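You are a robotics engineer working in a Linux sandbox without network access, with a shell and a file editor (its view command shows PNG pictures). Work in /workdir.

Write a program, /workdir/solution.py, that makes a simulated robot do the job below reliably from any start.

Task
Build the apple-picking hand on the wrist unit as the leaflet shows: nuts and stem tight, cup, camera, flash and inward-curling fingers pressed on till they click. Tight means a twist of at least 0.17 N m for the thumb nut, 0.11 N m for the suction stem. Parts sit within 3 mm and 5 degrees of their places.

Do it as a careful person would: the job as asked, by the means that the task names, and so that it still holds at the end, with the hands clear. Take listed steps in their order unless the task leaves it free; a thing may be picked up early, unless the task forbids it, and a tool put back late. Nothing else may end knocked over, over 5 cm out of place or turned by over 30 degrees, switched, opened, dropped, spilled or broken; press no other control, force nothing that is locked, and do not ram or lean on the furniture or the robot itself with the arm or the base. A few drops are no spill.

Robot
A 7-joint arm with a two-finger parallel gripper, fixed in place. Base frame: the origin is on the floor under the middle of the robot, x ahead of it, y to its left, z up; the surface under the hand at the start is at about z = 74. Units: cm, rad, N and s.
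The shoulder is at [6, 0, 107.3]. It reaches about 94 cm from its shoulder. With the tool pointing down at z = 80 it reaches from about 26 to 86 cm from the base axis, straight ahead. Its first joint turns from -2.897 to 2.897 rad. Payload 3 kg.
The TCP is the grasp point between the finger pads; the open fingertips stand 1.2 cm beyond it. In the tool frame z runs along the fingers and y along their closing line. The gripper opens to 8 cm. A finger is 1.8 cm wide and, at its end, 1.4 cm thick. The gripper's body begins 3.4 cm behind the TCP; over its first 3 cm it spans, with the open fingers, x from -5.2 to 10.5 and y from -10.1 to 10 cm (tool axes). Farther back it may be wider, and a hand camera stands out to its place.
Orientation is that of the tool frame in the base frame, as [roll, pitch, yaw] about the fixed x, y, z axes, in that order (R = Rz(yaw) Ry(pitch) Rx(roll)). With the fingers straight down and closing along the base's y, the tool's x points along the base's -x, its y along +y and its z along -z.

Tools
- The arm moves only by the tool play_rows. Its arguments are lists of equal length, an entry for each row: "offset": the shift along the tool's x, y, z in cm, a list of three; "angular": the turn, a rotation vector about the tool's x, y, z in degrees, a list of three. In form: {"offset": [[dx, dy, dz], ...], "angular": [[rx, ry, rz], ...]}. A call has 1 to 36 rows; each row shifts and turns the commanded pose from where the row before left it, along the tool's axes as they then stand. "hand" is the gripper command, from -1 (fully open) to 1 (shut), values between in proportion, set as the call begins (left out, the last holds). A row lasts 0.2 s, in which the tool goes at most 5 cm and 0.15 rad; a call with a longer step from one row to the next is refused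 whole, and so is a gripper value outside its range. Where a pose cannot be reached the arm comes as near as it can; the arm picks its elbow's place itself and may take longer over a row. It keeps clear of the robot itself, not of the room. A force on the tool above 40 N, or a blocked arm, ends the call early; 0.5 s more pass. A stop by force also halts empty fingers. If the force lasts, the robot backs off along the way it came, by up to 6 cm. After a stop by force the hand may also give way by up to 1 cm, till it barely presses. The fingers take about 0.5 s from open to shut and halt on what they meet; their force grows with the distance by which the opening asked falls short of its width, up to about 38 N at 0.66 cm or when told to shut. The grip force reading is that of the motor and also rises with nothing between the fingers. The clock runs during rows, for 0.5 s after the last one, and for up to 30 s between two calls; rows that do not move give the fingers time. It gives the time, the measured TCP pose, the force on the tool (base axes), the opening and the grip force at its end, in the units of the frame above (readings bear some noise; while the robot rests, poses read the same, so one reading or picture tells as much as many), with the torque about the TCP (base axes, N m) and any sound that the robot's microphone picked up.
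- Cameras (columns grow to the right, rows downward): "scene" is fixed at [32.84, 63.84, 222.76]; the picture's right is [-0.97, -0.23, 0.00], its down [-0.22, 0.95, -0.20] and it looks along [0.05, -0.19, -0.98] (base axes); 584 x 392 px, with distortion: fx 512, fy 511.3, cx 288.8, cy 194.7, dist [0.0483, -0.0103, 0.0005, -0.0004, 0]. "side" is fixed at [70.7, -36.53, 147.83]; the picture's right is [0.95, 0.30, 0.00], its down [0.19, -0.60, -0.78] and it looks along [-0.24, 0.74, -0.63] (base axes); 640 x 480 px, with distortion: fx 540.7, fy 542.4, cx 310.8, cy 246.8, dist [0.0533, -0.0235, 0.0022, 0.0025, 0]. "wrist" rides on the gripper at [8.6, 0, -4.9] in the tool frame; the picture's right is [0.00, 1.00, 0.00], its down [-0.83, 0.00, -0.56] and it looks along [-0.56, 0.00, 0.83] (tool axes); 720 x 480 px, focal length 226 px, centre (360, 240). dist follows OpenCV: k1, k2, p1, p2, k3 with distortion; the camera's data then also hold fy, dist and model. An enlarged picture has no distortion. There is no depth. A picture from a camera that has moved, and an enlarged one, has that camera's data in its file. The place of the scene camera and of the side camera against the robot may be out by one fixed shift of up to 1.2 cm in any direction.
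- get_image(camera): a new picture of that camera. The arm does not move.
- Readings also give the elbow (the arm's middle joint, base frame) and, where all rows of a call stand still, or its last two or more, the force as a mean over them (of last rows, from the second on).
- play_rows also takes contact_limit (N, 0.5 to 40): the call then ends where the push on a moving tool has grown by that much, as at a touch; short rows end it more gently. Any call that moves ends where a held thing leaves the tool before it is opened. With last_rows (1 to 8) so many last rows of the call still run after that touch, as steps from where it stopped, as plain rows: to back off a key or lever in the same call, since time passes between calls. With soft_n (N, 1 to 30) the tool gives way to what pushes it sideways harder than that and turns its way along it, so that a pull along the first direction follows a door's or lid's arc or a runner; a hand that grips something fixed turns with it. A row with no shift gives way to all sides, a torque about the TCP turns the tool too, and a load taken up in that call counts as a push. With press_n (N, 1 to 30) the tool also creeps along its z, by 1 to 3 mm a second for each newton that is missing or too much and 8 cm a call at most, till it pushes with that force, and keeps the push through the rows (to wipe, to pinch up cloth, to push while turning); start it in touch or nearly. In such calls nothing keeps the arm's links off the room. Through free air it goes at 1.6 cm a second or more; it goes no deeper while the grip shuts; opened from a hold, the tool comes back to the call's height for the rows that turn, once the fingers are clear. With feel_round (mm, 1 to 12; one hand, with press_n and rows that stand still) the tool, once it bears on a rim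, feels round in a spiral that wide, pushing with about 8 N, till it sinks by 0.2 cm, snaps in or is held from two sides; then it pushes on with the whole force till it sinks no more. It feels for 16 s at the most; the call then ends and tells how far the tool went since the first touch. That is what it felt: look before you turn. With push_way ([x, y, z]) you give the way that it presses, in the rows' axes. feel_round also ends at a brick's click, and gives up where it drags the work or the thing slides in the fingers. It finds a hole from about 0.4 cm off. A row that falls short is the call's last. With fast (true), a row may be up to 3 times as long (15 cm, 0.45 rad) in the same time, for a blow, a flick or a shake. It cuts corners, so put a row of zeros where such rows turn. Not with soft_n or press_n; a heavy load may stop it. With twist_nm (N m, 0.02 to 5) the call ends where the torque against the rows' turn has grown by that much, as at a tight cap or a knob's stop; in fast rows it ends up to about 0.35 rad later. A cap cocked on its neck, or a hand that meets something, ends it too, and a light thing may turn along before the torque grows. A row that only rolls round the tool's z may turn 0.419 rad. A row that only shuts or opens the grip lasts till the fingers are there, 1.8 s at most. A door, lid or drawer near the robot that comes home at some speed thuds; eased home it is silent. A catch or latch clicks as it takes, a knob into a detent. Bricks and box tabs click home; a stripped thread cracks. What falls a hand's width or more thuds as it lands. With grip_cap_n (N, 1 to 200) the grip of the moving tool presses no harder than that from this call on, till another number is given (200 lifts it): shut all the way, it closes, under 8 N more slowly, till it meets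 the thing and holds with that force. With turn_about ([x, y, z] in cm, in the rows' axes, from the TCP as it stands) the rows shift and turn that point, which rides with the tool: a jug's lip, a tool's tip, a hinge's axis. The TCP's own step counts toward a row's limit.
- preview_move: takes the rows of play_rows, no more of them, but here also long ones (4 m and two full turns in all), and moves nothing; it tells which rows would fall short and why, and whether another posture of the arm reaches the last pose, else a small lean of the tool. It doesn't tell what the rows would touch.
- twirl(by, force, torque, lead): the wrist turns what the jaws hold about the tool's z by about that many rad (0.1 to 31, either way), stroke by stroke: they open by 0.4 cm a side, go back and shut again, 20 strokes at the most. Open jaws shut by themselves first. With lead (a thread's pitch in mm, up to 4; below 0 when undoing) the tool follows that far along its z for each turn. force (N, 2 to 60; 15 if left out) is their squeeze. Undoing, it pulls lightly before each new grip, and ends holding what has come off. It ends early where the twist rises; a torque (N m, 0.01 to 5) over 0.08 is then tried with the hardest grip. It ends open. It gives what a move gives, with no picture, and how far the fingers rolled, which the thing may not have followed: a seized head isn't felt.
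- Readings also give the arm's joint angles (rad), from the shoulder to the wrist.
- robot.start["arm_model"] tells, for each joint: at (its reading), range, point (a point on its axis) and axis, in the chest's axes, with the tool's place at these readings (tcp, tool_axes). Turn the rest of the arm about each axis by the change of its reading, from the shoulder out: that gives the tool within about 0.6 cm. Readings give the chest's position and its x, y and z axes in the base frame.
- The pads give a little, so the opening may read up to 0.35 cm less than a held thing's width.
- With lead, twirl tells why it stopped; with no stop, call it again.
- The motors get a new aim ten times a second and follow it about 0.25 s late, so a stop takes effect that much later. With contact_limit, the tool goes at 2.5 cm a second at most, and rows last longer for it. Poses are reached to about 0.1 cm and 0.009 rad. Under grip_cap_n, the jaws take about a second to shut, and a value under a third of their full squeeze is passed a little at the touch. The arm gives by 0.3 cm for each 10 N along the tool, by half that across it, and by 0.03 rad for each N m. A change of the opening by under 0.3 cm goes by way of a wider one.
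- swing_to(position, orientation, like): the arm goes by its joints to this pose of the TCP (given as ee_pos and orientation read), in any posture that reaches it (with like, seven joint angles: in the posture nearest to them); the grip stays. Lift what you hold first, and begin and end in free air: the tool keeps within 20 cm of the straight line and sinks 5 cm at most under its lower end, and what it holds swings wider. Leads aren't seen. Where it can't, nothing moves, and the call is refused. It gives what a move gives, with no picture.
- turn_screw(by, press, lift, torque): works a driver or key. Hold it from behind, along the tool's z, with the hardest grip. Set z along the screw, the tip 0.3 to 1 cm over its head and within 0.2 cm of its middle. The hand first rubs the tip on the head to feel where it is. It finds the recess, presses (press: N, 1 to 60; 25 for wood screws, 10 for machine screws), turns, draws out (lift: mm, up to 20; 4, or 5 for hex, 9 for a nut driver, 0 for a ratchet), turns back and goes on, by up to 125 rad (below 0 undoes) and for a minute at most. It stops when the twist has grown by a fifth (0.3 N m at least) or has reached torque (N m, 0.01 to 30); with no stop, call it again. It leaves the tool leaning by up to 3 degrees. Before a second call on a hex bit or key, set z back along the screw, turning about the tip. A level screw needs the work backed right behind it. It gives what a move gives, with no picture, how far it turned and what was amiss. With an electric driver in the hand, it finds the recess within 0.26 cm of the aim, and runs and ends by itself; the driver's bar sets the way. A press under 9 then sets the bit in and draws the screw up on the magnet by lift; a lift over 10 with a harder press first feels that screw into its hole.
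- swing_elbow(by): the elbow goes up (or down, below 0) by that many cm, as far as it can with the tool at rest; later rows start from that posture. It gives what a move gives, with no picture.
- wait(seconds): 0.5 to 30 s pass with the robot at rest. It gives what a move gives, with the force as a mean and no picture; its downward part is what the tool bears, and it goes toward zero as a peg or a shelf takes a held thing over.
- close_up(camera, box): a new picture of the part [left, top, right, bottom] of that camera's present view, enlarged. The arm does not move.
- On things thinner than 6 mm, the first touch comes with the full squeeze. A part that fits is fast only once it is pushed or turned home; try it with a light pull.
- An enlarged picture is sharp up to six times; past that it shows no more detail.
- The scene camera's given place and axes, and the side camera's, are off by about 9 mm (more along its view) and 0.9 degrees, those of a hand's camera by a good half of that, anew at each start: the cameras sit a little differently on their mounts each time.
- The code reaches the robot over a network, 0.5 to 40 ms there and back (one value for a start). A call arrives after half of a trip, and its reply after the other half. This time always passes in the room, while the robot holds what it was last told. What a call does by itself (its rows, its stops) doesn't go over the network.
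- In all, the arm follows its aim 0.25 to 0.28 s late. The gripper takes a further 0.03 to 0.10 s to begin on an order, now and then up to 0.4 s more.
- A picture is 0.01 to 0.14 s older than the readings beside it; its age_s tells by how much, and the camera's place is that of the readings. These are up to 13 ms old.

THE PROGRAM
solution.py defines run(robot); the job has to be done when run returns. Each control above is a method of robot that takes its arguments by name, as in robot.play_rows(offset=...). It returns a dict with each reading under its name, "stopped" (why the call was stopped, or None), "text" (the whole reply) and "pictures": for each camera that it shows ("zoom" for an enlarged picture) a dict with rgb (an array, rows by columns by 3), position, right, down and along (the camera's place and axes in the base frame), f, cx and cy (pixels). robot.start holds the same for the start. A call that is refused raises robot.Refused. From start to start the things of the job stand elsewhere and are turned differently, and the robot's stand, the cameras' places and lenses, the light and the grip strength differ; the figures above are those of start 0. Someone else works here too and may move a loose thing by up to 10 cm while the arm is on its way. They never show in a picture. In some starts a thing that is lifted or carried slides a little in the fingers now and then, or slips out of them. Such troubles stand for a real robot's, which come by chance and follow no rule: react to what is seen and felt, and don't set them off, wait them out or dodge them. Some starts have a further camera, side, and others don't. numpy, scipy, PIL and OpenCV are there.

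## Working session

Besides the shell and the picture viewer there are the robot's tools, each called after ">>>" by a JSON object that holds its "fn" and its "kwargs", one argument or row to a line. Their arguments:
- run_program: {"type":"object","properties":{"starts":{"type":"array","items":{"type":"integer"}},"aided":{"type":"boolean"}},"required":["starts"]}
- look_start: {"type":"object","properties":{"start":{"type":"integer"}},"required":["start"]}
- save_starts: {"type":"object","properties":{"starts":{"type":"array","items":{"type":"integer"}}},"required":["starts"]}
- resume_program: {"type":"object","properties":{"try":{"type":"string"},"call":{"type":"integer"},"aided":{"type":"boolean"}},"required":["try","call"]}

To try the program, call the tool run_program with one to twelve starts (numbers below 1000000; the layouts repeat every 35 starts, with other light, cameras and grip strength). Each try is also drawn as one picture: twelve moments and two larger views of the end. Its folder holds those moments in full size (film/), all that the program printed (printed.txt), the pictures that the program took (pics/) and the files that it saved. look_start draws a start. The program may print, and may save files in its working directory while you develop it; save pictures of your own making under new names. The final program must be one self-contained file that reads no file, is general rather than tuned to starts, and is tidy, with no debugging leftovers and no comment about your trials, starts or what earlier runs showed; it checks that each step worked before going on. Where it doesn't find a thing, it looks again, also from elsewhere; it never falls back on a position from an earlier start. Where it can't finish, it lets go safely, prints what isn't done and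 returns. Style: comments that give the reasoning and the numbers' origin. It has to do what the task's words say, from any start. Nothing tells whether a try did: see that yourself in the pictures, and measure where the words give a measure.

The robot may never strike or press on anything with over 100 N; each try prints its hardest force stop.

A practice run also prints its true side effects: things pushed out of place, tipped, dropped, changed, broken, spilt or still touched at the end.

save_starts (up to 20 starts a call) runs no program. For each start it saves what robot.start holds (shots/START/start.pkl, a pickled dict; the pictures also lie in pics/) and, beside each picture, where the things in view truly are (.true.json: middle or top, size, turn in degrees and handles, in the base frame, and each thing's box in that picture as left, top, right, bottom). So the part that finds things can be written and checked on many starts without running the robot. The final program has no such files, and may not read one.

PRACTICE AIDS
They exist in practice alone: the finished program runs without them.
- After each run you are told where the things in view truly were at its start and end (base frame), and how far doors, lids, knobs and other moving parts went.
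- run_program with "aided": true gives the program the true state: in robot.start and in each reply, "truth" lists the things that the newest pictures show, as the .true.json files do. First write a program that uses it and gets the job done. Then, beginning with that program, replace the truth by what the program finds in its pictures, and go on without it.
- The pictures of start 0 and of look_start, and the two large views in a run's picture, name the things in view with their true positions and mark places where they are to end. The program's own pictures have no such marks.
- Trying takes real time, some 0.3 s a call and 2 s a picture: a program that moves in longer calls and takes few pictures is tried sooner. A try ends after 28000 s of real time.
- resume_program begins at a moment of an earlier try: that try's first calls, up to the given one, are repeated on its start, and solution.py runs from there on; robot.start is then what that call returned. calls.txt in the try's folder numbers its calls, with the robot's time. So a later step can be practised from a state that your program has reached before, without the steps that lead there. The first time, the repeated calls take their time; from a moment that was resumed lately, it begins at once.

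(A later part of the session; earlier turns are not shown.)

```bash
cd /workdir; cat dev/shapefit.py; cat dev/base0.py; cat dev/exp2.py
```

```text
import sys; sys.path.insert(0,'/workdir/dev')
from geo import *
import json
def load(run,i,kind='zoom',mount=None):
    f=f'/workdir/runs/{run}/pics/{i:03d}_{kind}'
    return View(json.load(open(f+'.json')),cv2.imread(f+'.png')[...,::-1].copy(),mount)
def M6(m): return pose(m[:3],rot(m[3:6]))
def shapefit(build,par,free,views,Ls=(14,8,5,4),step=0.12,prior=0.3,occ=(),verbose=True):
    """par: dict with x,y,z,yaw, m0..m5 and shape values"""
    par=dict(par)
    def T_of(p): return pose((p['x'],p['y'],p['z']),rot([0,0,p['yaw']])@rot([p.get('rx',0),0,0])@rot([0,p.get('ry',0),0]))
    def pts(p,M,i):
        V=np.concatenate([v for v,c in build(p)]); return apply(T_of(p),V[M.a[i]]*(1-M.t[i])+V[M.b[i]]*M.t[i])
    def setm(p):
        for v in views:
            v.set_mount(M6(np.array([p[f'm{k}'] for k in range(6)])))
            if not hasattr(v,'f0'): v.f0=v.f; v.c0=v.c.copy()
            v.f=v.f0*(1+p.get('df',0)); v.c=v.c0+np.array([p.get('dcx',0),p.get('dcy',0)])
    for L in Ls:
        M=Model(build(par),step); T=T_of(par); setm(par); sel=[]
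        for v in views:
            i=M.seen(apply(inv(T),v.eye)); P=apply(T,M.P[i]); uv=v.project(P)
            ok=(uv>L).all(1)&(uv<np.array(v.rgb.shape[1::-1])-L).all(1)
            for Mo,To in occ: ok&=~Mo.hides(apply(inv(To),P),apply(inv(To),v.eye))
            i,P,uv=i[ok],P[ok],uv[ok]
            if len(i)<3: continue
            t=unit(v.project(P+0.01*M.T[i]@T[:3,:3].T)-uv); n=t[:,::-1]*[1,-1]
            sel.append((v,i,uv,n,peaks(v.profiles(uv,n,L),L)))
        J=[]
        for k in free:
            p=dict(par); p[k]=p.get(k,0)+1e-4; setm(p); Pa=pts(p,M,np.arange(len(M.P)))
            J.append(np.concatenate([((v.project(Pa[i])-uv)*n).sum(1) for v,i,uv,n,pk in sel])/1e-4)
        J=np.array(J).T; off=np.concatenate([s[4][0] for s in sel]); st=np.concatenate([s[4][1] for s in sel])
        x=np.zeros(len(free))
        for sg in np.geomspace(L/2,max(0.8,L/6),12):
            d=off-(J@x)[:,None]; w=st*np.exp(-d*d/2/sg/sg); W=w.sum(1); tgt=(w*off).sum(1)/np.maximum(W,1e-9); c=W/(W+0.2)
            H=(J*c[:,None]).T@J/sg**2+np.eye(len(free))/prior**2*30
            x=np.linalg.solve(H,(J*c[:,None]).T@tgt/sg**2)
        for k,d in zip(free,x): par[k]=par.get(k,0)+d
    r=tgt-J@x
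    if verbose:
        sd=np.sqrt(np.diag(np.linalg.inv(H)))*3
        print('inl %.2f rms %.2f n %d'%(c.mean(),np.sqrt((c*r*r).sum()/c.sum()),len(c)),' '.join(f'{k}={par[k]:.3f}({s:.3f})' if abs(par[k])>0.05 else f'{k}={par[k]:.4f}({s:.4f})' for k,s in zip(free,sd)))
    setm(par)
    return par,Model(build(par),step),T_of(par)
def overlay(views,objs,out,cols=3,w=640):
    ims=[]
    for v in views:
        im=v.rgb[...,::-1].copy()
        for M,T in objs:
            i=M.seen(apply(inv(T),v.eye))
            for u in v.project(apply(T,M.P[i])):
                if abs(u).max()<2000: cv2.circle(im,(int(round(u[0]*16)),int(round(u[1]*16))),14,(255,0,255),-1,cv2.LINE_AA,4)
        ims.append(cv2.resize(im,(w,w*im.shape[0]//im.shape[1]),interpolation=cv2.INTER_AREA))
    while len(ims)%cols: ims.append(ims[0]*0)
    cv2.imwrite(out,np.vstack([np.hstack(ims[r:r+cols]) for r in range(0,len(ims),cols)]))
import numpy as np, cv2, pickle, time
from scipy.spatial.transform import Rotation as Rot
def R_of(r): return Rot.from_euler('xyz', r['orientation']).as_matrix()
def Rz(a): return Rot.from_euler('z', a).as_matrix()
DOWN=np.diag([-1.,1,-1])
def down(yaw):
    # tool x points along yaw (camera side)
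    return Rz(yaw-np.pi)@DOWN
class Arm:
    def __init__(s, robot):
        s.robot=robot; s.r=robot.start; s.log=[]
    @property
    def p(s): return np.array(s.r['ee_pos'],float)
    @property
    def R(s): return R_of(s.r)
    def rows(s,p,R,step=4.5,astep=0.14,p0=None,R0=None):
        p0=s.p if p0 is None else p0; R0=s.R if R0 is None else R0
        rv=Rot.from_matrix(R0.T@R).as_rotvec()
        n=int(max(1,np.ceil(np.linalg.norm(p-p0)/step),np.ceil(np.linalg.norm(rv)/astep)))
        off=[];ang=[]
        for i in range(n):
            Ri=R0@Rot.from_rotvec(rv*i/n).as_matrix()
            off.append((Ri.T@(p-p0)/n).tolist()); ang.append(np.degrees(rv/n).tolist())
        return off,ang
    def move(s,p,R=None,step=4.5,astep=0.14,**kw):
        R=s.R if R is None else R; p=np.array(p,float)
        off,ang=s.rows(p,R,step,astep)
        for i in range(0,len(off),36):
            s.r=s.robot.play_rows(offset=off[i:i+36],angular=ang[i:i+36],**kw)
            if s.r['stopped']: break
        e=s.p-p; ea=Rot.from_matrix(s.R@R.T).as_rotvec()
        print('move',np.round(p,2),'err',np.round(e,3),np.round(ea,4),'F',s.r['contact_force'],'w',s.r['grip_width'],s.r['stopped'],'t',s.r['time_s'],'q',s.r['joint angles'])
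        return s.r
def axes(c): return np.array([c['right'],c['down'],c['along']],float)
def proj(c,P):
    q=(np.atleast_2d(P)-c['position'])@axes(c).T
    return np.c_[c['cx']+c['f']*q[:,0]/q[:,2], c['cy']+c['f']*q[:,1]/q[:,2]]
def onplane(c,uv,z):
    uv=np.atleast_2d(uv); d=np.c_[(uv[:,0]-c['cx'])/c['f'],(uv[:,1]-c['cy'])/c['f'],np.ones(len(uv))]@axes(c)
    return np.array(c['position'])+d*((z-c['position'][2])/d[:,2])[:,None]
def zoom_at(robot,c,P,half):
    u=proj(c,P)[0]
    u[0]=np.clip(u[0],half*1.5,720-half*1.5);u[1]=np.clip(u[1],half,480-half)
    box=[int(u[0]-half*1.5),int(u[1]-half),int(u[0]-half*1.5)+3*half,int(u[1]-half)+2*half]
    return robot.close_up(camera='wrist',box=box)
def nominal(a):
    R=a.R; A=np.array([[0,1,0],[-.8267,0,-.5627],[-.5627,0,.8267]])@R.T
    return dict(position=a.p+R@[8.6,0,-4.9],right=A[0],down=A[1],along=A[2],f=226.5,cx=360,cy=240)
import numpy as np, cv2, pickle, time
from scipy.spatial.transform import Rotation as Rot
def R_of(r): return Rot.from_euler('xyz', r['orientation']).as_matrix()
def Rz(a): return Rot.from_euler('z', a).as_matrix()
DOWN=np.diag([-1.,1,-1])
def down(yaw):
    # tool x points along yaw (camera side)
    return Rz(yaw-np.pi)@DOWN
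class Arm:
    def __init__(s, robot):
        s.robot=robot; s.r=robot.start; s.log=[]
    @property
    def p(s): return np.array(s.r['ee_pos'],float)
    @property
    def R(s): return R_of(s.r)
    def rows(s,p,R,step=4.5,astep=0.14,p0=None,R0=None):
        p0=s.p if p0 is None else p0; R0=s.R if R0 is None else R0
        rv=Rot.from_matrix(R0.T@R).as_rotvec()
        n=int(max(1,np.ceil(np.linalg.norm(p-p0)/step),np.ceil(np.linalg.norm(rv)/astep)))
        off=[];ang=[]
        for i in range(n):
            Ri=R0@Rot.from_rotvec(rv*i/n).as_matrix()
            off.append((Ri.T@(p-p0)/n).tolist()); ang.append(np.degrees(rv/n).tolist())
        return off,ang
    def move(s,p,R=None,step=4.5,astep=0.14,**kw):
        R=s.R if R is None else R; p=np.array(p,float)
        off,ang=s.rows(p,R,step,astep)
        for i in range(0,len(off),36):
            s.r=s.robot.play_rows(offset=off[i:i+36],angular=ang[i:i+36],**kw)
            if s.r['stopped']: break
        e=s.p-p; ea=Rot.from_matrix(s.R@R.T).as_rotvec()
        print('move',np.round(p,2),'err',np.round(e,3),np.round(ea,4),'F',s.r['contact_force'],'w',s.r['grip_width'],s.r['stopped'],'t',s.r['time_s'],'q',s.r['joint angles'])
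        return s.r
def axes(c): return np.array([c['right'],c['down'],c['along']],float)
def proj(c,P):
    q=(np.atleast_2d(P)-c['position'])@axes(c).T
    return np.c_[c['cx']+c['f']*q[:,0]/q[:,2], c['cy']+c['f']*q[:,1]/q[:,2]]
def onplane(c,uv,z):
    uv=np.atleast_2d(uv); d=np.c_[(uv[:,0]-c['cx'])/c['f'],(uv[:,1]-c['cy'])/c['f'],np.ones(len(uv))]@axes(c)
    return np.array(c['position'])+d*((z-c['position'][2])/d[:,2])[:,None]
def zoom_at(robot,c,P,half):
    u=proj(c,P)[0]
    u[0]=np.clip(u[0],half*1.5,720-half*1.5);u[1]=np.clip(u[1],half,480-half)
    box=[int(u[0]-half*1.5),int(u[1]-half),int(u[0]-half*1.5)+3*half,int(u[1]-half)+2*half]
    return robot.close_up(camera='wrist',box=box)
def nominal(a):
    R=a.R; A=np.array([[0,1,0],[-.8267,0,-.5627],[-.5627,0,.8267]])@R.T
    return dict(position=a.p+R@[8.6,0,-4.9],right=A[0],down=A[1],along=A[2],f=226.5,cx=360,cy=240)
SKIP=('text','pictures','joint angles','elbow','chest position','chest axes','orientation','joints allow a turn about the tool\'s z of')
class X(Arm):
    def __init__(s,robot):
        super().__init__(robot); s.cp,s.cR=s.p,s.R
    def say(s,tag):
        print(tag,{k:v for k,v in s.r.items() if k not in SKIP and v is not None})
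    def rel(s,p,R):
        return (np.arctan2(R[1,0],R[0,0])-np.pi-np.arctan2(p[1],p[0]-6)+2.35)%(2*np.pi)-2.35
    def go(s,p,R=None,step=4.5,**kw):
        R=s.cR if R is None else R; p=np.array(p,float)
        off,ang=s.rows(p,R,step,0.14,s.cp,s.cR)
        for i in range(0,len(off),36): s.r=s.robot.play_rows(offset=off[i:i+36],angular=ang[i:i+36],**kw)
        s.cp,s.cR=(s.p,s.R) if s.r['stopped'] else (p,R)
    def travel(s,p,yaw,z=99,**kw):
        p=np.array(p,float); R=down(yaw)
        s.go([*s.cp[:2],z])
        th=np.arctan2(p[1],p[0]-6)-np.arctan2(s.cp[1],s.cp[0]-6)
        turn=s.rel(p,R)-s.rel(s.cp,s.cR)
        n=int(abs(turn)/0.4)+1
        s.r=s.robot.play_rows(offset=[[0,0,0]]*n,angular=[[0,0,-np.degrees(turn)/n]]*n,**kw); s.cR=Rz(turn)@s.cR
        s.go([*p[:2],z],R); s.go(p,R)
    def nudge(s,p,R):
        for i in range(5):
            e=(np.array(p)-s.p)*[1,1,0]
            if np.linalg.norm(e)<0.04: break
            s.go(s.cp+e*0.8)
        print('  nudged',i,np.round(e,2),np.round(Rot.from_matrix(s.R@R.T).as_rotvec()*1000))
    def still(s,n=3,**kw):
        s.r=s.robot.play_rows(offset=[[0,0,0]]*n,angular=[[0,0,0]]*n,**kw)
        if s.r['stopped'] or 'press_n' in kw: s.cp=s.p
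    def pick(s,xy,z,yaw,w):
        s.travel([*xy,74+z+4],yaw,hand=1-(w+1.6)/4); s.nudge([*xy,0],down(yaw))
        s.go(s.cp-[0,0,s.p[2]-74-z],step=1,contact_limit=8); s.say('down')
        s.still(4,hand=1); s.say('shut'); s.gz=s.p[2]-74; s.w=w
        s.robot.close_up(camera='wrist',box=[270,260,450,380])
    def put(s,xy,ztop,zseat,yaw,push=None):
        s.travel([*xy,74+ztop+s.gz+0.6],yaw); s.nudge([*xy,0],down(yaw))
        s.robot.close_up(camera='wrist',box=[270,240,450,360])
        s.go(s.cp-[0,0,s.p[2]-(74+zseat+s.gz)],step=0.25,contact_limit=4); s.say('in: bottom at %.2f'%(s.p[2]-s.gz-74))
        for f in push or ():
            s.still(6,press_n=f); s.say('press %d: bottom at %.2f'%(f,s.p[2]-s.gz-74))
            if 'click' in s.r['text']: break
    def free(s):
        s.cp=s.p; s.still(3,hand=1-(s.w+0.8)/4); s.go(s.cp+[0,0,5]); s.say('free')
def run(robot):
    a=X(robot); rad=np.radians
    U=np.array([44.555,44.56]); uy=-0.783; B=np.array([.135,-.125])
    at=lambda r,d:U+r*np.array([np.cos(uy+rad(d)),np.sin(uy+rad(d))])
    a.go(a.cp-[0,0,5.1],step=1)
    a.r=robot.twirl(by=10,force=15,torque=0.22,lead=1.0); print(a.r['text'])
    a.cp,a.cR=a.p,a.R; a.go(a.cp+[0,0,5]); a.still(3,hand=0)
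    def roll(by,step,lead=0,**kw):
        n=int(np.ceil(abs(by)/step))
        a.r=robot.play_rows(offset=[[0,0,lead*by/n/2/np.pi]]*n,angular=[[0,0,np.degrees(by)/n]]*n,**kw)
    def room(): return a.r["joints allow a turn about the tool's z of"]
    def screw(xy,w,n):
        for i in range(n):
            a.still(2,hand=1-(w+0.7)/4)
            t=a.r['time_s']; roll(room()[1]+0.15,0.44,fast=True); t1=a.r['time_s']
            a.still(1,hand=1,grip_cap_n=8); t2=a.r['time_s']; a.say(' gripped')
            y0=a.r['joint angles'][6]
            roll(room()[0]-0.15,0.41,0.1,twist_nm=0.06); a.say('stroke'); print('   times',t1-t,t2-t1,a.r['time_s']-t2,'turned',a.r['joint angles'][6]-y0)
            if a.r['stopped']: break
    a.pick(np.array([44.7,25.0]),2.3,rad(-80),2.45); a.put(at(4.8,30),9.45,8,uy+rad(270))
    screw(0,2.45,9)
    robot.close_up(camera='wrist',box=[270,240,450,360])
    a.still(1,grip_cap_n=200)
    a.r=robot.twirl(by=6,force=15,torque=0.22,lead=1.0); print(a.r['text'])
    a.cp,a.cR=a.p,a.R; a.go(a.cp+[0,0,5])
    # finger that stands next to the stem goes on the knuckle (order does not matter in this test)
    a.pick([58.9,50.1],9.8,rad(-46+180),1.8)
    a.go(a.cp+[0,0,14]); X.travel.__defaults__=(104,)
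    a.put(at(4.6,90),9.6,8.0,uy+rad(270),push=(8,15,22,30)); a.free()
    a.pick(B+[26.422,48.715],2.6,0.068+np.pi,4.36); a.put(at(9.7,180),5.8,4.4,uy+np.pi,push=(8,15,22,30)); a.free()
    robot.close_up(camera='wrist',box=[220,130,520,330])
```

```bash
cd /workdir; cat dev/fit_parts.py dev/fit_unit.py; cat runs/008_start0/printed.txt | cut -c1-420; cat runs/008_start0/calls.txt | cut -c1-200 | head -120
```

```text
from shapefit import *
import pickle
mount=dict(m0=0.103,m1=0.0212,m2=-0.668,m3=-0.0075,m4=0.0011,m5=-0.0064,df=-0.0033)
def hole(r,z,at=(0,0)): return (cyl(r,z-0.02,z+0.012,at=at,n=16),'hole')
def gear(p): return [(cyl(p['r'],0,p['h']),'brass'),hole(p['hr'],p['h'])]
def kn(p): return [(box(-p['l'],p['s'],-p['w'],p['w'],0,p['h0']),'blue'),(box(p['s'],p['l'],-p['w'],p['w'],0,p['h1']),'blue'),
  (np.r_[box(p['tx']-p['tl'],p['tx']+p['tl'],-p['tw'],p['tw'],p['h1'],p['h2']),box(p['tx']-p['tl']+p['c'],p['tx']+p['tl']-p['c'],-p['tw']+p['c'],p['tw']-p['c'],p['h3'],p['h3'])],'steel')]
def cam(p): return [(box(-p['w'],p['w'],-p['l'],p['l'],0,p['h']),'black')]+[s for y in(-p['ly'],p['ly']) for s in ((cyl(p['lr'],p['h'],p['lh'],at=(0,y)),'steel'),hole(p['hr'],p['lh'],(0,y)))]
def nut(p): return [(cyl(p['r0'],0,p['h0']),'brass'),(cyl(p['r'],p['h0'],p['h']),'red'),hole(p['hr'],p['h'])]
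def cover(p):
    S=[(cyl(p['r'],0,p['h'],n=32),'steel'),(cyl(p['hubr'],p['h'],p['hubh']),'steel'),hole(p['hr'],p['hubh'])]
    for a in (0,120,240):
        T=pose(yaw=np.radians(a))
        S+=[(apply(T,box(2.5,4.3,-p['aw'],p['aw'],0,p['h'])),'steel'),(apply(T,cyl(p['er'],0,p['h'],at=(p['R'],0))),'steel'),(apply(T,hole(p['ehr'],p['h'],(p['R'],0))[0]),'hole')]
    return S
def cup(p): return [(cyl(p['r0'],0,p['h0']),'green'),(lathe((p['r0'],p['h0']),(p['r1'],p['h1']),(p['r0'],p['h1']+.35)),'green'),(lathe((p['r0'],p['h2']-.35),(p['r2'],p['h2']),(p['r0'],p['h2']+.3)),'green'),(lathe((p['r0'],p['h']-.5),(p['r'],p['h']-.08),(p['r'],p['h'])),'green')]
def stem(p): return [(lathe((p['r'],0),(p['r'],p['h']-.1),(p['r']-.1,p['h'])),'brass'),(lathe((p['pr'],p['h']),(p['pr'],p['ph']-.15),(p['pr']-.12,p['ph'])),'brass')]
def flash(p): return [(cyl(p['r'],0,p['h']),'yellow'),(cyl(p['lr'],p['h'],p['lh']),'white')]
def finger(p):
    S=[(box(-p['bl'],p['bl'],-p['bw'],p['bw'],0,p['bh']),'white')]
    z=[p['bh']]+[p[f'z{i}'] for i in range(1,5)]
    for i in range(4):
        S.append((np.r_[box(p[f'i{i}'],p[f'o{i}'],-p['w'],p['w'],z[i],z[i]),box(p[f'i{i+1}'],p[f'o{i+1}'],-p['w'],p['w'],z[i+1],z[i+1])],'white'))
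        if i>=2: S.append((np.r_[box(p[f'i{i}']-p['pt'],p[f'i{i}'],-p['pw'],p['pw'],z[i],z[i]),box(p[f'i{i+1}']-p['pt'],p[f'i{i+1}'],-p['pw'],p['pw'],z[i+1],z[i+1])],'green'))
    return S
r4=lambda *i:[load('004_start0',k) for k in i]
r5=lambda *i:[load('005_start0',k) for k in i]
rad=np.radians
jobs={'gear':(gear,dict(x=26.1,y=38.5,yaw=0,r=1.75,h=1.55,hr=.62),r4(27,29,32),0),
'kn':(kn,dict(x=28.6,y=31.1,yaw=rad(41),l=1.8,s=0,w=1,h0=1.6,h1=2.6,tx=.9,tl=.5,tw=.6,h2=3.5,h3=3.8,c=.15),r4(34,37,39),1),
'cam':(cam,dict(x=26.6,y=48.6,yaw=rad(4),w=1.3,l=2.2,h=3.1,ly=1.1,lr=.75,lh=3.3,hr=.55),r4(42,44,47),1),
'nut':(nut,dict(x=32.8,y=50.7,yaw=0,r0=.65,h0=1,r=1.2,h=2.5,hr=.3),r4(49,52)+r5(2,4),0),
'cover':(cover,dict(x=27.4,y=67.7,yaw=0,r=3,h=.4,hubr=1.2,hubh=2.2,hr=.62,aw=.7,er=1,R=4.8,ehr=.35),r4(57,59,62),1),
'cup':(cup,dict(x=11,y=70.5,yaw=0,r0=.9,h0=1.1,r1=1.5,h1=1.5,r2=1.7,h2=2.2,r=1.8,h=2.9),r4(64,66,69),0),
'stem':(stem,dict(x=53,y=51.3,yaw=0,r=1.2,h=2.2,pr=.45,ph=3.2),r4(71,76)+r5(8,10,20),0),
'flash':(flash,dict(x=53.2,y=35.5,yaw=0,r=1.4,h=3,lr=1.05,lh=3.2),r4(79,84)+r5(2,4),0),
'finger':(finger,dict(x=73,y=13.1,yaw=rad(80),bl=1,bw=1,bh=1.9,w=.8,pw=.7,pt=.2,z1=4.3,z2=6.6,z3=8.8,z4=10.8,i0=-.3,o0=.8,i1=.3,o1=1.3,i2=.4,o2=1.4,i3=-.1,o3=.9,i4=-1.2,o4=-.2),r4(86,89,91)+r5(24,27),1)}
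if __name__=='__main__':
  ims=[]
  for k in sys.argv[1:]:
    b,p,V,yaw=jobs[k]; free=[q for q in p if q!='yaw' or yaw]; p.update(mount); p['z']=73.95
    if k=='cover':
        p.update(x=26.9,y=67.1)
        v=V[2]; d=np.c_[(np.array([[272,68],[435,180],[243,228]])*1.2-v.c)/v.f,np.ones(3)]@v.T[:3,:3].T; P=v.eye+d*((74.4-v.eye[2])/d[:,2:]); c=P.mean(0); p.update(x=c[0],y=c[1],yaw=np.arctan2(*(P[0]-c)[1::-1]))
    print(k)
    p,M,T=shapefit(b,p,['x','y']+['yaw']*yaw,V,Ls=(30,20),step=.08,verbose=False)
    p,M,T=shapefit(b,p,free,V,Ls=(20,14,8,6),step=.08,prior=1)
    overlay(V[-3:],[(M,T)],f'/tmp/{k}.png',w=600); ims.append(cv2.imread(f'/tmp/{k}.png'))
  cv2.imwrite('pics/m1.png',np.vstack(ims))
import sys; sys.path.insert(0,'/workdir/dev')
from shapefit import *
import pickle
def build(p):
    g=lambda k:p[k]
    S=[(box(-g('px'),g('px'),-g('py'),g('py'),0,g('pz')),'maroon'),
       (cyl(g('r1'),g('pz'),g('z1'),n=32),'steel'),(cyl(g('r2'),g('z1'),g('dz0'),n=32),'steel'),
       (cyl(g('dr'),g('dz0'),g('dz'),n=48),'black'),
       (box(3,g('bx'),-g('by'),g('by'),g('bz0'),g('bz')),'steel'),(box(-g('bx2'),-3,-g('by'),g('by'),g('bz0'),g('bz')),'steel'),
       (lathe((g('sr'),g('dz')),(g('sr'),g('sz'))),'steel'),
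       (lathe((g('tr'),g('sz')),(g('tr'),g('tz')-.1),(g('tr')-.1,g('tz'))),'steel'),
       (lathe((g('fr'),g('bz')),(g('fr'),g('fz')-.2),(g('fr')-.15,g('fz')),at=(g('fx'),0)),'steel'),
       (np.r_[box(g('cx')-g('cw'),g('cx')+g('cw'),-g('cl'),g('cl'),g('bz'),g('cz')-.3),box(g('cx')-g('cw')+.15,g('cx')+g('cw')-.15,-g('cl')+.15,g('cl')-.15,g('cz')-.3,g('cz'))],'steel')]
    for sx in (-1,1):
        for sy in (-1,1): S.append((cyl(g('scr'),g('pz'),g('pz')+.1,at=(sx*g('scx'),sy*g('scy')),n=12),'steel'))
    for a in (90,210,330):
        T=pose(yaw=np.radians(a))
        S.append((apply(T,cyl(g('spr'),g('dz'),g('spz'),at=(-g('R'),0))),'steel'))
        S.append((apply(T,lathe((g('str'),g('spz')),(g('str'),g('stz')-.08),(g('str')-.08,g('stz')),at=(-g('R'),0),n=12)),'steel'))
        for s in (-1,1):
            S.append((apply(T,box(g('w0'),g('w1'),s*g('wi'),s*g('wo'),g('dz'),g('wz'))),'steel'))
            S.append((apply(T,np.r_[box(g('w0'),g('w1'),s*g('wi'),s*g('wo'),g('wz'),g('wz')),box(g('w0'),g('w1'),s*g('li'),s*g('lo'),g('lz'),g('lz'))]),'steel'))
        S.append((apply(T,box(g('ei'),g('eo'),-g('wi'),g('wi'),g('dz'),g('wz'))),'steel'))
        S.append((apply(T,np.r_[box(g('ei'),g('eo'),-g('wi'),g('wi'),g('wz'),g('wz')),box(g('eli'),g('elo'),-g('wi'),g('wi'),g('lz'),g('lz'))]),'steel'))
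    return S
par=dict(x=44.41,y=44.68,z=74,yaw=np.radians(-45.1),px=8.5,py=7,pz=.8,r1=4.4,z1=1.8,r2=4,dz0=4.9,dz=5.5,dr=6,bx=11.2,bx2=11.2,by=2.25,bz0=4.4,bz=4.9,sr=.6,sz=9.5,tr=.4,tz=10.7,
 fr=.45,fz=5.9,fx=9.5,cx=-9.6,cw=.5,cl=.9,cz=5.9,scr=.4,scx=7.2,scy=5.7,spr=.6,spz=7.2,R=4.77,str=.25,stz=9.35,w0=2.4,w1=5.8,wi=1.05,wo=1.2,wz=6,li=1.2,lo=1.35,lz=6.4,ei=5.55,eo=5.7,eli=5.7,elo=5.85)
m=np.array([0.0667,-0.322,-0.1488])+0.65*np.array([0,.5627,-.8267])
par.update({f'm{k}':v for k,v in enumerate([*m,-0.0075,0.0028,-0.0053])})
if __name__=='__main__':
    V=[load('004_start0',i) for i in (2,5,9,12,15,19,24,3,10,16)]+[load('005_start0',i) for i in (2,4,8,10,11,15,20)]
    pose_=['x','y','yaw']+[f'm{k}' for k in range(6)]
    shape=[k for k in par if k not in pose_+['z','pz']]
    par,M,T=shapefit(build,par,pose_+['dz','dr','px','py','bx','bx2','by','bz','tz','stz','R'],V,Ls=(24,16),step=0.25)
    par,M,T=shapefit(build,par,pose_+shape,V,Ls=(12,8,6),step=0.2)
    pickle.dump(par,open('dev/unit.pkl','wb'))
    overlay([V[k] for k in (2,9,11,13,14,15)],[(M,T)],'pics/m1.png',cols=3,w=660)
time_s: 274.2
ee_pos: [41.15, 41.17, 84.64]
orientation: [3.136, -0.006, -1.725]
contact_force: [-0.5, 0.7, 0.3]
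mean force: [0.07, -0.12, 0.05]
wrist_torque: [-0.02, 0.01, 0.03]
grip_width: 3.77
finger_force: 0.1
joint angles: [0.808, 0.354, 0.052, 2.248, -0.031, 0.55, -0.532]
elbow: [18.37, 13.78, 134.32]
chest position: [0.01, 0.01, 107.3]
chest axes: [[1.0, 0.0, 0.0], [0.0, 1.0, 0.0], [0.0, 0.0, 1.0]]
fingers rolled: 6.336
strokes: 5
stopped: the twist at the wrist rose to the torque asked for
  nudged 4 [-0.04 -0.08 -0.  ] [1. 9. 0.]
down {'time_s': 288.0, 'ee_pos': [44.74, 24.96, 76.29], 'contact_force': [0.5, 0.5, -0.3], 'wrist_torque': [0.0, 0.01, 0.0], 'grip_width': 4.06, 'finger_force': 0.1}
shut {'time_s': 289.6, 'ee_pos': [44.72, 24.95, 76.28], 'contact_force': [-0.1, -0.1, 0.4], 'mean force': [0.05, 0.12, 0.1], 'wrist_torque': [0.0, 0.01, 0.02], 'grip_width': 2.32, 'finger_force': 37.5}
  nudged 4 [ 0.08  0.05 -0.  ] [ 5.  7. -4.]
in: bottom at 8.62 {'stopped': "stopped in row 8: the force on the tool changed by as much as was asked; the commanded pose now lies on the row's line, as far along as the tool got", 'time_s': 303.0, 'ee_pos': [49.16, 43.28, 84.9], 'contact_force': [-0.2, 0.3, -0.4], 'wrist_torque': [-0.03, 0.05, 0.0], 'grip_width': 2.32, 'finger_force': 38.1, 'stopped in row 8': "the force on the tool changed by as much as was asked
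 gripped {'time_s': 308.0, 'ee_pos': [49.18, 43.27, 84.88], 'contact_force': [-1.9, -0.1, 1.1], 'mean force': [-1.17, -0.33, 0.03], 'wrist_torque': [-0.04, 0.01, 0.03], 'grip_width': 2.47, 'finger_force': 7.4}
stroke {'time_s': 311.6, 'ee_pos': [49.2, 43.26, 84.79], 'contact_force': [-0.6, -3.2, 0.0], 'wrist_torque': [-0.02, -0.04, -0.03], 'grip_width': 2.35, 'finger_force': 7.5}
   times 2.6999999999999886 1.1000000000000227 3.6000000000000227 turned 5.538
 gripped {'time_s': 318.3, 'ee_pos': [49.2, 43.32, 84.71], 'contact_force': [-3.8, -1.7, -0.1], 'mean force': [-0.96, -0.53, 0.03], 'wrist_torque': [0.01, 0.01, 0.03], 'grip_width': 2.45, 'finger_force': 7.0}
stroke {'time_s': 321.9, 'ee_pos': [49.19, 43.29, 84.59], 'contact_force': [-4.1, -1.7, -0.4], 'wrist_torque': [-0.03, -0.07, -0.03], 'grip_width': 2.35, 'finger_force': 6.8}
   times 3.5 2.1000000000000227 3.599999999999966 turned 5.533
 gripped {'time_s': 329.0, 'ee_pos': [49.18, 43.33, 84.65], 'contact_force': [-3.2, -0.7, 1.1], 'mean force': [-1.57, -0.76, 0.35], 'wrist_torque': [0.0, -0.06, 0.02], 'grip_width': 2.43, 'finger_force': 5.4}
stroke {'time_s': 332.6, 'ee_pos': [49.19, 43.35, 84.46], 'contact_force': [-4.7, 2.2, 0.1], 'wrist_torque': [0.01, 0.07, -0.01], 'grip_width': 2.35, 'finger_force': 9.1}
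   times 3.6000000000000227 1.1999999999999886 3.6000000000000227 turned 5.5329999999999995
 gripped {'time_s': 338.9, 'ee_pos': [49.19, 43.35, 84.4], 'contact_force': [-4.2, -1.6, 1.1], 'mean force': [-3.11, -0.69, 0.39], 'wrist_torque': [0.05, -0.07, 0.03], 'grip_width': 2.42, 'finger_force': 4.9}
stroke {'time_s': 342.5, 'ee_pos': [49.2, 43.28, 84.27], 'contact_force': [-4.1, -3.3, -0.2], 'wrist_torque': [0.03, 0.0, -0.04], 'grip_width': 2.36, 'finger_force': 6.0}
   times 3.3999999999999773 1.3999999999999773 3.6000000000000227 turned 5.527
 gripped {'time_s': 348.6, 'ee_pos': [49.19, 43.39, 84.31], 'contact_force': [-4.4, -1.5, 1.4], 'mean force': [-2.37, -0.57, 0.49], 'wrist_torque': [-0.05, -0.08, 0.01], 'grip_width': 2.44, 'finger_force': 9.1}
stroke {'time_s': 352.2, 'ee_pos': [49.2, 43.27, 84.14], 'contact_force': [-4.5, -1.1, -0.7], 'wrist_torque': [0.01, -0.04, 0.0], 'grip_width': 2.39, 'finger_force': 6.9}
   times 3.400000000000034 1.3000000000000114 3.599999999999966 turned 5.5280000000000005
 gripped {'time_s': 358.4, 'ee_pos': [49.19, 43.31, 84.14], 'contact_force': [-3.1, -1.5, 0.9], 'mean force': [-2.32, -0.58, 0.38], 'wrist_torque': [0.03, -0.03, -0.01], 'grip_width': 2.43, 'finger_force': 5.7}
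stroke {'time_s': 361.9, 'ee_pos': [49.16, 43.39, 83.99], 'contact_force': [-3.7, 1.6, 0.2], 'wrist_torque': [-0.03, -0.03, -0.02], 'grip_width': 2.35, 'finger_force': 9.4}
   times 3.3999999999999773 1.3999999999999773 3.5 turned 5.5169999999999995
 gripped {'time_s': 368.6, 'ee_pos': [49.21, 43.32, 84.0], 'contact_force': [-1.7, 0.0, -0.9], 'mean force': [-1.42, -0.2, 0.35], 'wrist_torque': [-0.02, 0.04, 0.01], 'grip_width': 2.42, 'finger_force': 5.4}
stroke {'stopped': 'stopped in row 3: the torque grew by the amount asked; the commanded pose is now the measured one', 'time_s': 369.7, 'ee_pos': [49.21, 43.32, 84.0], 'contact_force': [-0.8, 0.7, 1.8], 'wrist_torque': [0.04, -0.05, -0.01], 'grip_width': 2.39, 'finger_force': 5.1, 'stopped in row 3': 'the torque grew by the amount asked; the commanded pose is now the measured one'}
   times 3.400000000000034 1.3000000000000114 1.099999999999966 turned 0.4109999999999996
time_s: 382.4
ee_pos: [49.21, 43.31, 84.0]
orientation: [-3.14, 0.0, 1.016]
contact_force: [-0.1, -0.1, 0.0]
mean force: [0.05, 0.1, -0.1]
wrist_torque: [0.04, 0.01, -0.01]
grip_width: 3.76
finger_force: 0.1
joint angles: [0.028, 0.724, 0.803, 1.939, -0.728, 0.796, -2.913]
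elbow: [31.08, 6.62, 126.81]
chest position: [0.01, 0.01, 107.3]
chest axes: [[1.0, 0.0, 0.0], [0.0, 1.0, 0.0], [0.0, 0.0, 1.0]]
fingers rolled: 0.192
strokes: 2
stopped: the twist at the wrist rose to the torque asked for
  nudged 2 [-0.03  0.   -0.  ] [ 1. -4.  3.]
down {'time_s': 393.8, 'ee_pos': [58.98, 49.95, 83.88], 'contact_force': [1.1, 0.7, -0.1], 'wrist_torque': [-0.01, -0.02, 0.0], 'grip_width': 3.36, 'finger_force': 0.0}
shut {'time_s': 395.3, 'ee_pos': [58.98, 49.96, 83.89], 'contact_force': [-0.4, -0.2, -0.4], 'mean force': [0.11, 0.14, 0.29], 'wrist_torque': [-0.01, -0.05, 0.0], 'grip_width': 1.74, 'finger_force': 37.8}
  nudged 2 [ 0.01 -0.03 -0.  ] [ 2. -1. -0.]
in: bottom at 8.20 {'stopped': "stopped in row 10: the force on the tool changed by as much as was asked; the commanded pose now lies on the row's line, as far along as the tool got", 'time_s': 405.8, 'ee_pos': [47.74, 47.83, 92.09], 'contact_force': [-0.4, 0.6, -0.8], 'wrist_torque': [-0.01, -0.04, -0.02], 'grip_width': 1.74, 'finger_force': 38.7, 'heard': 'snap', 'stopped in row 10': "the force on the tool changed 
press 8: bottom at 8.20 {'time_s': 407.6, 'ee_pos': [47.78, 47.88, 92.09], 'contact_force': [-0.5, -2.0, 8.1], 'mean force': [-1.03, -1.68, 7.1], 'wrist_torque': [-0.21, 0.13, 0.01], 'grip_width': 1.74, 'finger_force': 37.7}
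press 15: bottom at 8.20 {'time_s': 409.3, 'ee_pos': [47.76, 47.88, 92.09], 'contact_force': [-0.3, -1.2, 14.8], 'mean force': [-0.68, -1.86, 13.97], 'wrist_torque': [-0.14, 0.15, 0.03], 'grip_width': 1.74, 'finger_force': 38.3}
press 22: bottom at 8.18 {'time_s': 411.1, 'ee_pos': [47.84, 48.01, 92.07], 'contact_force': [-1.4, -3.1, 19.7], 'mean force': [-0.91, -2.53, 20.32], 'wrist_torque': [-0.26, 0.17, 0.01], 'grip_width': 1.74, 'finger_force': 37.9}
press 30: bottom at 8.17 {'time_s': 412.8, 'ee_pos': [47.89, 48.06, 92.06], 'contact_force': [-1.7, -2.5, 29.8], 'mean force': [-1.42, -2.8, 28.32], 'wrist_torque': [-0.2, 0.21, -0.02], 'grip_width': 1.74, 'finger_force': 38.0}
free {'time_s': 416.7, 'ee_pos': [47.76, 47.67, 95.55], 'contact_force': [-0.6, 0.2, 0.1], 'wrist_torque': [0.05, -0.06, 0.02], 'grip_width': 2.56, 'finger_force': 0.1}
  nudged 1 [-0.  0. -0.] [ 6.  0. -3.]
down {'time_s': 424.5, 'ee_pos': [26.46, 48.54, 76.58], 'contact_force': [0.5, -0.6, 1.3], 'wrist_torque': [0.02, 0.0, 0.01], 'grip_width': 5.93, 'finger_force': 0.0}
shut {'time_s': 426.1, 'ee_pos': [26.46, 48.54, 76.6], 'contact_force': [0.2, -0.5, 0.1], 'mean force': [0.11, -0.02, 0.05], 'wrist_torque': [0.0, -0.04, -0.03], 'grip_width': 4.36, 'finger_force': 37.8}
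  nudged 2 [ 0.02  0.03 -0.  ] [ 2. 10. -1.]
in: bottom at 5.32 {'stopped': "stopped in row 3: the force on the tool changed by as much as was asked; the commanded pose now lies on the row's line, as far along as the tool got", 'time_s': 436.1, 'ee_pos': [37.61, 51.4, 81.92], 'contact_force': [0.3, 3.2, -0.6], 'wrist_torque': [0.07, -0.01, 0.02], 'grip_width': 4.32, 'finger_force': 37.6, 'stops so far': '1, the hardest at 40 N', 'stopped in row 3': "the force o
press 8: bottom at 4.47 {'time_s': 437.9, 'ee_pos': [37.63, 51.48, 81.07], 'contact_force': [1.1, 8.0, 1.1], 'mean force': [-0.71, 3.15, 2.62], 'wrist_torque': [-0.45, 0.17, -0.03], 'grip_width': 4.32, 'finger_force': 38.2, 'heard': 'snap', 'stops so far': '1, the hardest at 40 N'}
press 15: bottom at 4.47 {'time_s': 439.7, 'ee_pos': [37.63, 51.48, 81.07], 'contact_force': [-4.5, -2.5, 18.0], 'mean force': [-3.25, 0.32, 13.98], 'wrist_torque': [-0.19, 0.17, 0.0], 'grip_width': 4.36, 'finger_force': 37.5, 'stops so far': '1, the hardest at 40 N'}
press 22: bottom at 4.47 {'time_s': 441.4, 'ee_pos': [37.63, 51.48, 81.07], 'contact_force': [-3.8, -3.3, 22.3], 'mean force': [-4.96, -2.38, 21.12], 'wrist_torque': [-0.28, 0.21, -0.04], 'grip_width': 4.36, 'finger_force': 37.9, 'stops so far': '1, the hardest at 40 N'}
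press 30: bottom at 4.47 {'time_s': 443.2, 'ee_pos': [37.63, 51.48, 81.07], 'contact_force': [-7.0, -6.1, 30.7], 'mean force': [-6.76, -5.61, 28.73], 'wrist_torque': [-0.22, 0.21, -0.05], 'grip_width': 4.36, 'finger_force': 38.7, 'stops so far': '1, the hardest at 40 N'}
free {'time_s': 446.1, 'ee_pos': [37.78, 51.31, 84.51], 'contact_force': [-0.6, -0.6, -0.2], 'wrist_torque': [0.01, -0.01, 0.01], 'grip_width': 5.17, 'finger_force': 0.0, 'stops so far': '1, the hardest at 40 N'}
1 1.2 s play_rows
2 2.6 s play_rows
3 3.8 s play_rows
4 5.3 s play_rows
5 6.1 s play_rows
6 6.8 s play_rows
7 7.6 s play_rows
8 8.4 s play_rows
9 9.1 s play_rows
10 11.3 s play_rows
11 12.8 s play_rows
12 12.9 s close_up
13 14.7 s play_rows
14 15.6 s play_rows
15 17.2 s play_rows
16 18.3 s play_rows
17 19.1 s play_rows
18 19.9 s play_rows
19 20.6 s play_rows
20 21.4 s play_rows
21 22.1 s play_rows
22 22.2 s close_up
23 27.0 s play_rows
24 28.1 s play_rows
25 29.1 s play_rows
26 30.0 s play_rows
27 30.8 s play_rows
28 32.5 s play_rows
29 34.1 s play_rows
30 34.9 s play_rows
31 35.7 s play_rows
32 36.4 s play_rows
33 37.2 s play_rows
34 39.0 s play_rows
35 40.5 s play_rows
36 40.5 s close_up
37 42.1 s play_rows
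38 42.9 s play_rows
39 44.7 s play_rows
40 46.1 s play_rows
41 46.2 s close_up
42 47.7 s play_rows
43 49.1 s play_rows
44 50.0 s play_rows
45 51.2 s play_rows
46 52.5 s play_rows
47 54.4 s play_rows
48 56.1 s play_rows
49 56.9 s play_rows
50 57.7 s play_rows
51 58.4 s play_rows
52 60.8 s play_rows
53 62.3 s play_rows
54 62.4 s close_up
55 64.1 s play_rows
56 64.9 s play_rows
57 66.8 s play_rows
58 68.0 s play_rows
59 68.8 s play_rows
60 69.5 s play_rows
61 70.3 s play_rows
62 70.3 s close_up
63 74.6 s play_rows
64 75.7 s play_rows
65 76.7 s play_rows
66 77.8 s play_rows
67 79.0 s play_rows
68 80.2 s play_rows
69 81.7 s play_rows
70 82.5 s play_rows
71 83.2 s play_rows
72 84.0 s play_rows
73 84.8 s play_rows
74 85.5 s play_rows
75 87.7 s play_rows
76 89.3 s play_rows
77 89.3 s close_up
78 91.1 s play_rows
79 92.3 s play_rows
80 94.3 s play_rows
81 96.2 s play_rows
82 97.0 s play_rows
83 97.9 s play_rows
84 98.6 s play_rows
85 99.4 s play_rows
86 100.2 s play_rows
87 100.2 s close_up
88 101.9 s play_rows
89 165.3 s twirl
90 165.3 s close_up
91 227.3 s twirl
92 227.3 s close_up
93 228.3 s play_rows
94 230.1 s play_rows
95 274.2 s twirl
96 275.2 s play_rows
97 276.9 s play_rows
98 278.1 s play_rows
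99 279.0 s play_rows
100 280.5 s play_rows
101 282.1 s play_rows
102 282.8 s play_rows
103 283.6 s play_rows
104 284.3 s play_rows
105 285.1 s play_rows
106 285.9 s play_rows
107 288.0 s play_rows
108 289.6 s play_rows
109 289.6 s close_up
110 291.4 s play_rows
111 292.8 s play_rows
112 295.1 s play_rows
113 297.0 s play_rows
114 297.8 s play_rows
115 298.6 s play_rows
116 299.3 s play_rows
117 300.1 s play_rows
118 300.8 s play_rows
119 300.9 s close_up
120 303.0 s play_rows
```

View /workdir/start0/pics/000_wrist.png

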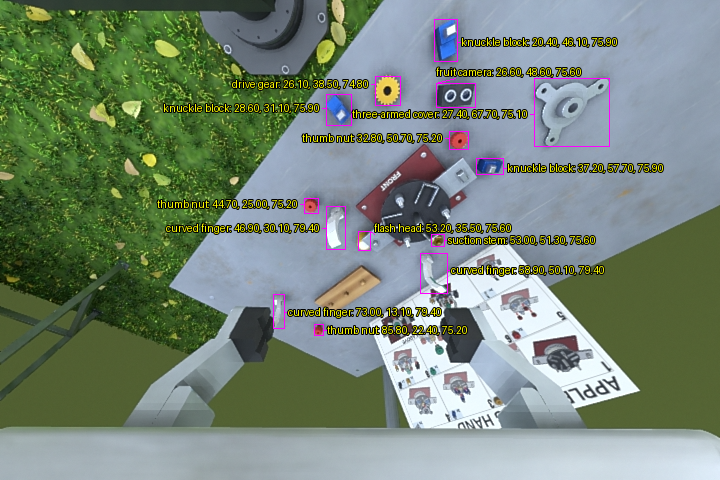

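View /workdir/pics/leaflet.png

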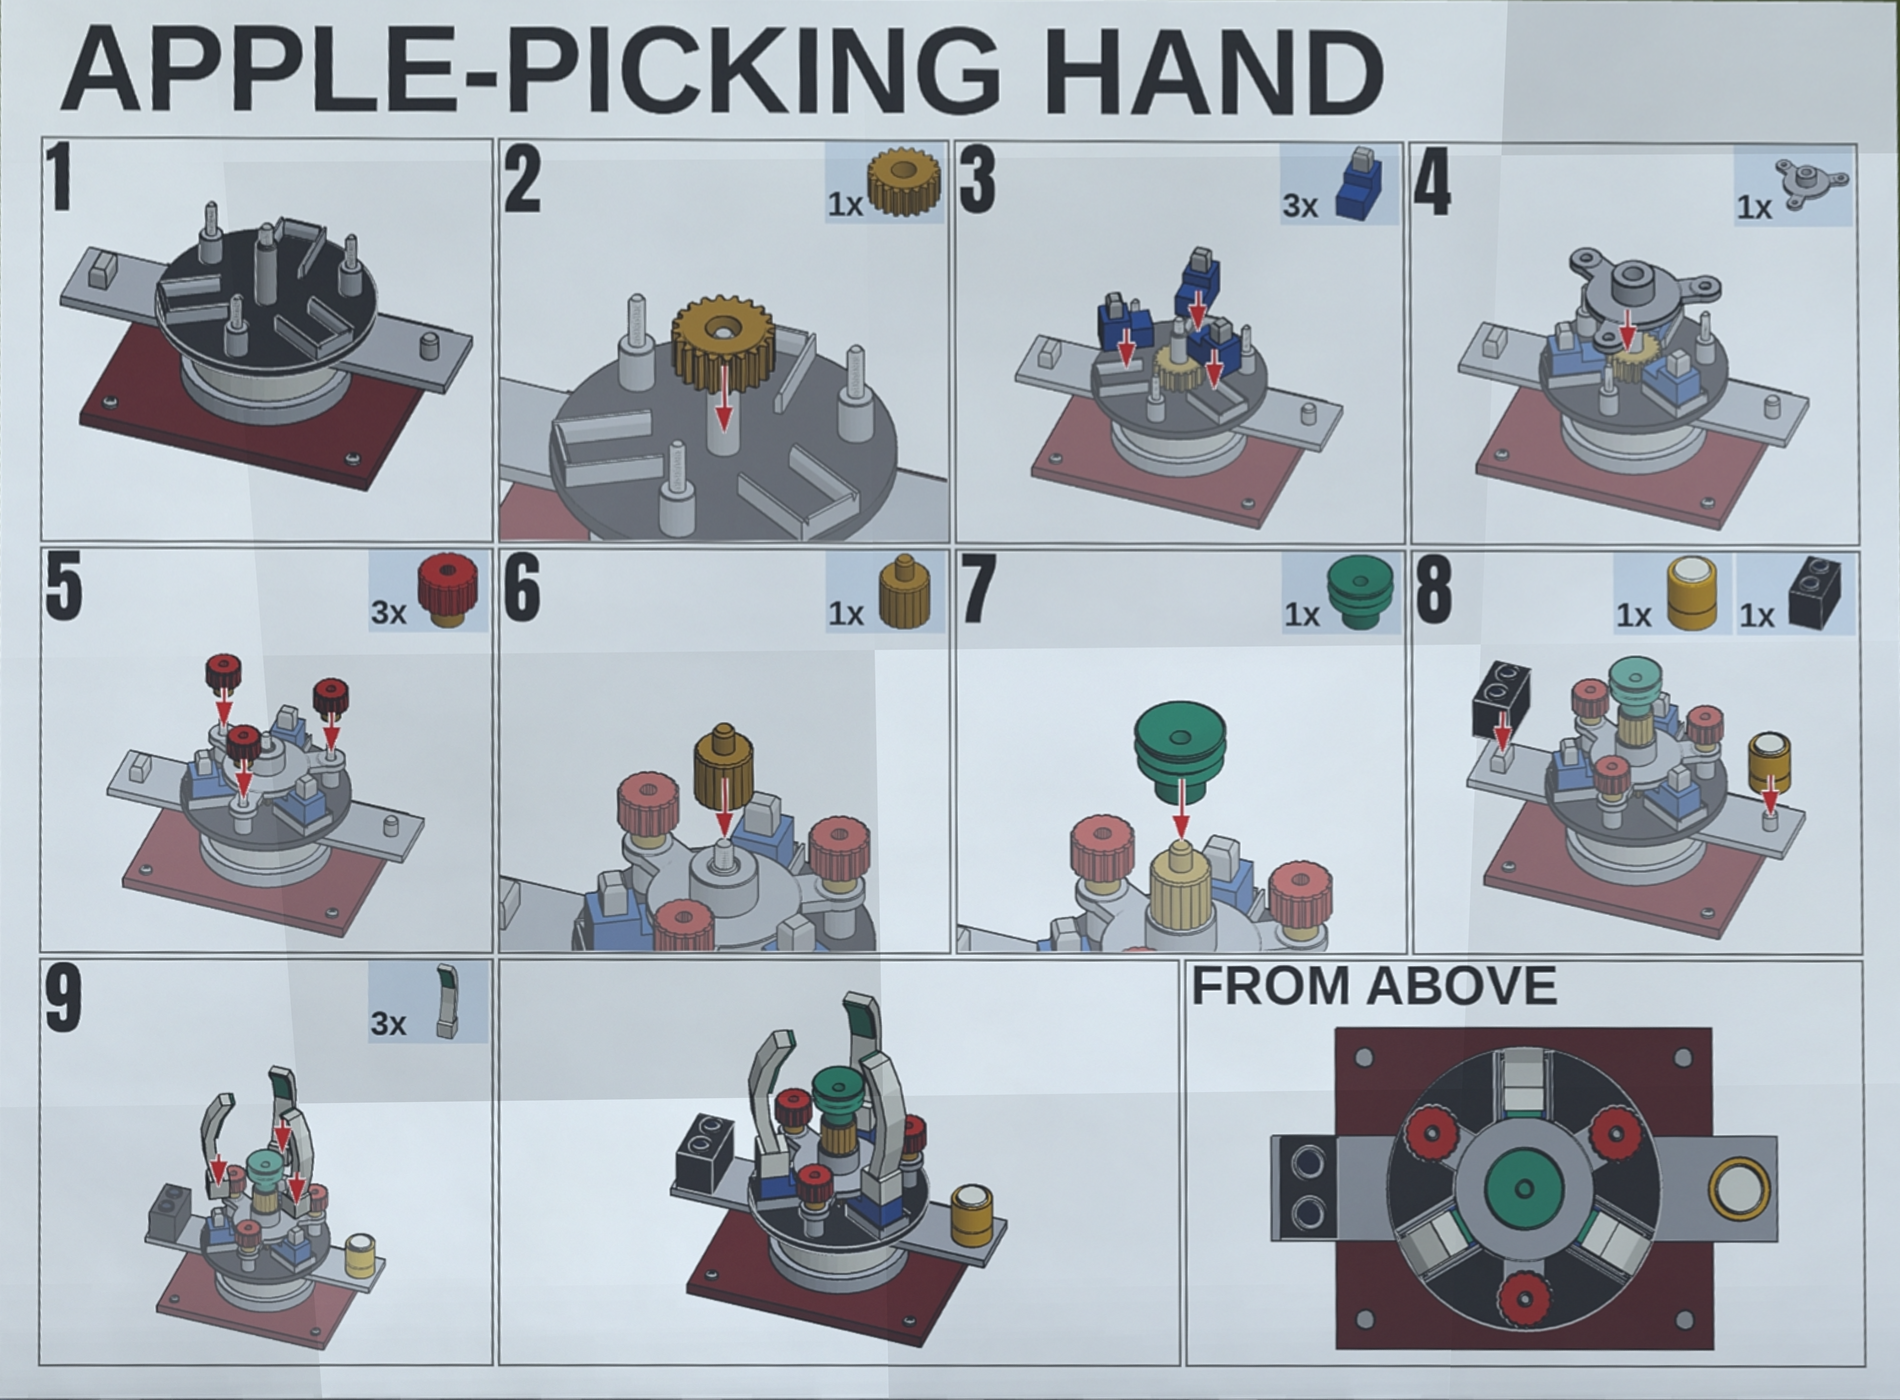

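```bash
cd /workdir; ls runs/008_start0 runs/008_start0/film; tail -50 runs/008_start0/calls.txt | tr '\n' ';'; cat runs/008_start0/*.json 2>/dev/null | head -c 1500; ls shots/0 shots/0/pics; for i in $(seq 0 19); do ls shots/$i/pics | grep -c side.png; done | tr '\n' ' '
```

```text
runs/008_start0:
calls.txt
film
film.png
pics
printed.txt
solution.py

runs/008_start0/film:
00_0s.png
01_17s.png
02_33s.png
03_50s.png
04_68s.png
05_80s.png
06_96s.png
07_165s.png
08_290s.png
09_343s.png
10_382s.png
11_446s.png
150 370.5 s play_rows;151 382.4 s twirl;152 383.3 s play_rows;153 384.5 s play_rows;154 387.7 s play_rows;155 388.8 s play_rows;156 390.1 s play_rows;157 390.9 s play_rows;158 391.6 s play_rows;159 393.8 s play_rows;160 395.3 s play_rows;161 395.4 s close_up;162 396.8 s play_rows;163 397.7 s play_rows;164 399.1 s play_rows;165 400.3 s play_rows;166 401.4 s play_rows;167 402.2 s play_rows;168 402.9 s play_rows;169 403.0 s close_up;170 405.8 s play_rows;171 407.6 s play_rows;172 409.3 s play_rows;173 411.1 s play_rows;174 412.8 s play_rows;175 415.6 s play_rows;176 416.7 s play_rows;177 417.7 s play_rows;178 418.9 s play_rows;179 420.5 s play_rows;180 422.2 s play_rows;181 423.0 s play_rows;182 424.5 s play_rows;183 426.1 s play_rows;184 426.1 s close_up;185 427.9 s play_rows;186 428.9 s play_rows;187 430.8 s play_rows;188 432.6 s play_rows;189 434.1 s play_rows;190 434.9 s play_rows;191 434.9 s close_up;192 436.1 s play_rows;193 437.9 s play_rows;194 439.7 s play_rows;195 441.4 s play_rows;196 443.2 s play_rows;197 445.1 s play_rows;198 446.1 s play_rows;199 446.1 s close_up;shots/0:
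pics
start.pkl

shots/0/pics:
000_scene.json
000_scene.png
000_scene.true.json
000_side.json
000_side.png
000_side.true.json
000_wrist.json
000_wrist.png
000_wrist.true.json
1 1 1 1 1 1 1 1 1 1 1 1 1 1 1 1 1 1 1 1 
```

```bash
cd /workdir; cat dev/mont.py; python3 dev/mont.py pics/m1.png 4 500 $(for i in $(seq 0 19); do echo shots/$i/pics/000_wrist.png; done)
```

```text
import sys, cv2, numpy as np
# montage: mont.py out.png cols width files...
out=sys.argv[1]; cols=int(sys.argv[2]); w=int(sys.argv[3]); fs=sys.argv[4:]
ims=[]
for f in fs:
    im=cv2.imread(f); h=int(im.shape[0]*w/im.shape[1]); im=cv2.resize(im,(w,h),interpolation=cv2.INTER_AREA)
    cv2.putText(im,'/'.join(f.split('/')[-3:]).replace('/pics','')[-30:],(3,12),cv2.FONT_HERSHEY_SIMPLEX,0.4,(0,255,255),1); ims.append(im)
H=max(i.shape[0] for i in ims)
rows=(len(ims)+cols-1)//cols
M=np.zeros((rows*H,cols*w,3),np.uint8)
for k,im in enumerate(ims):
    r,c=divmod(k,cols); M[r*H:r*H+im.shape[0],c*w:(c+1)*w]=im
cv2.imwrite(out,M)
```

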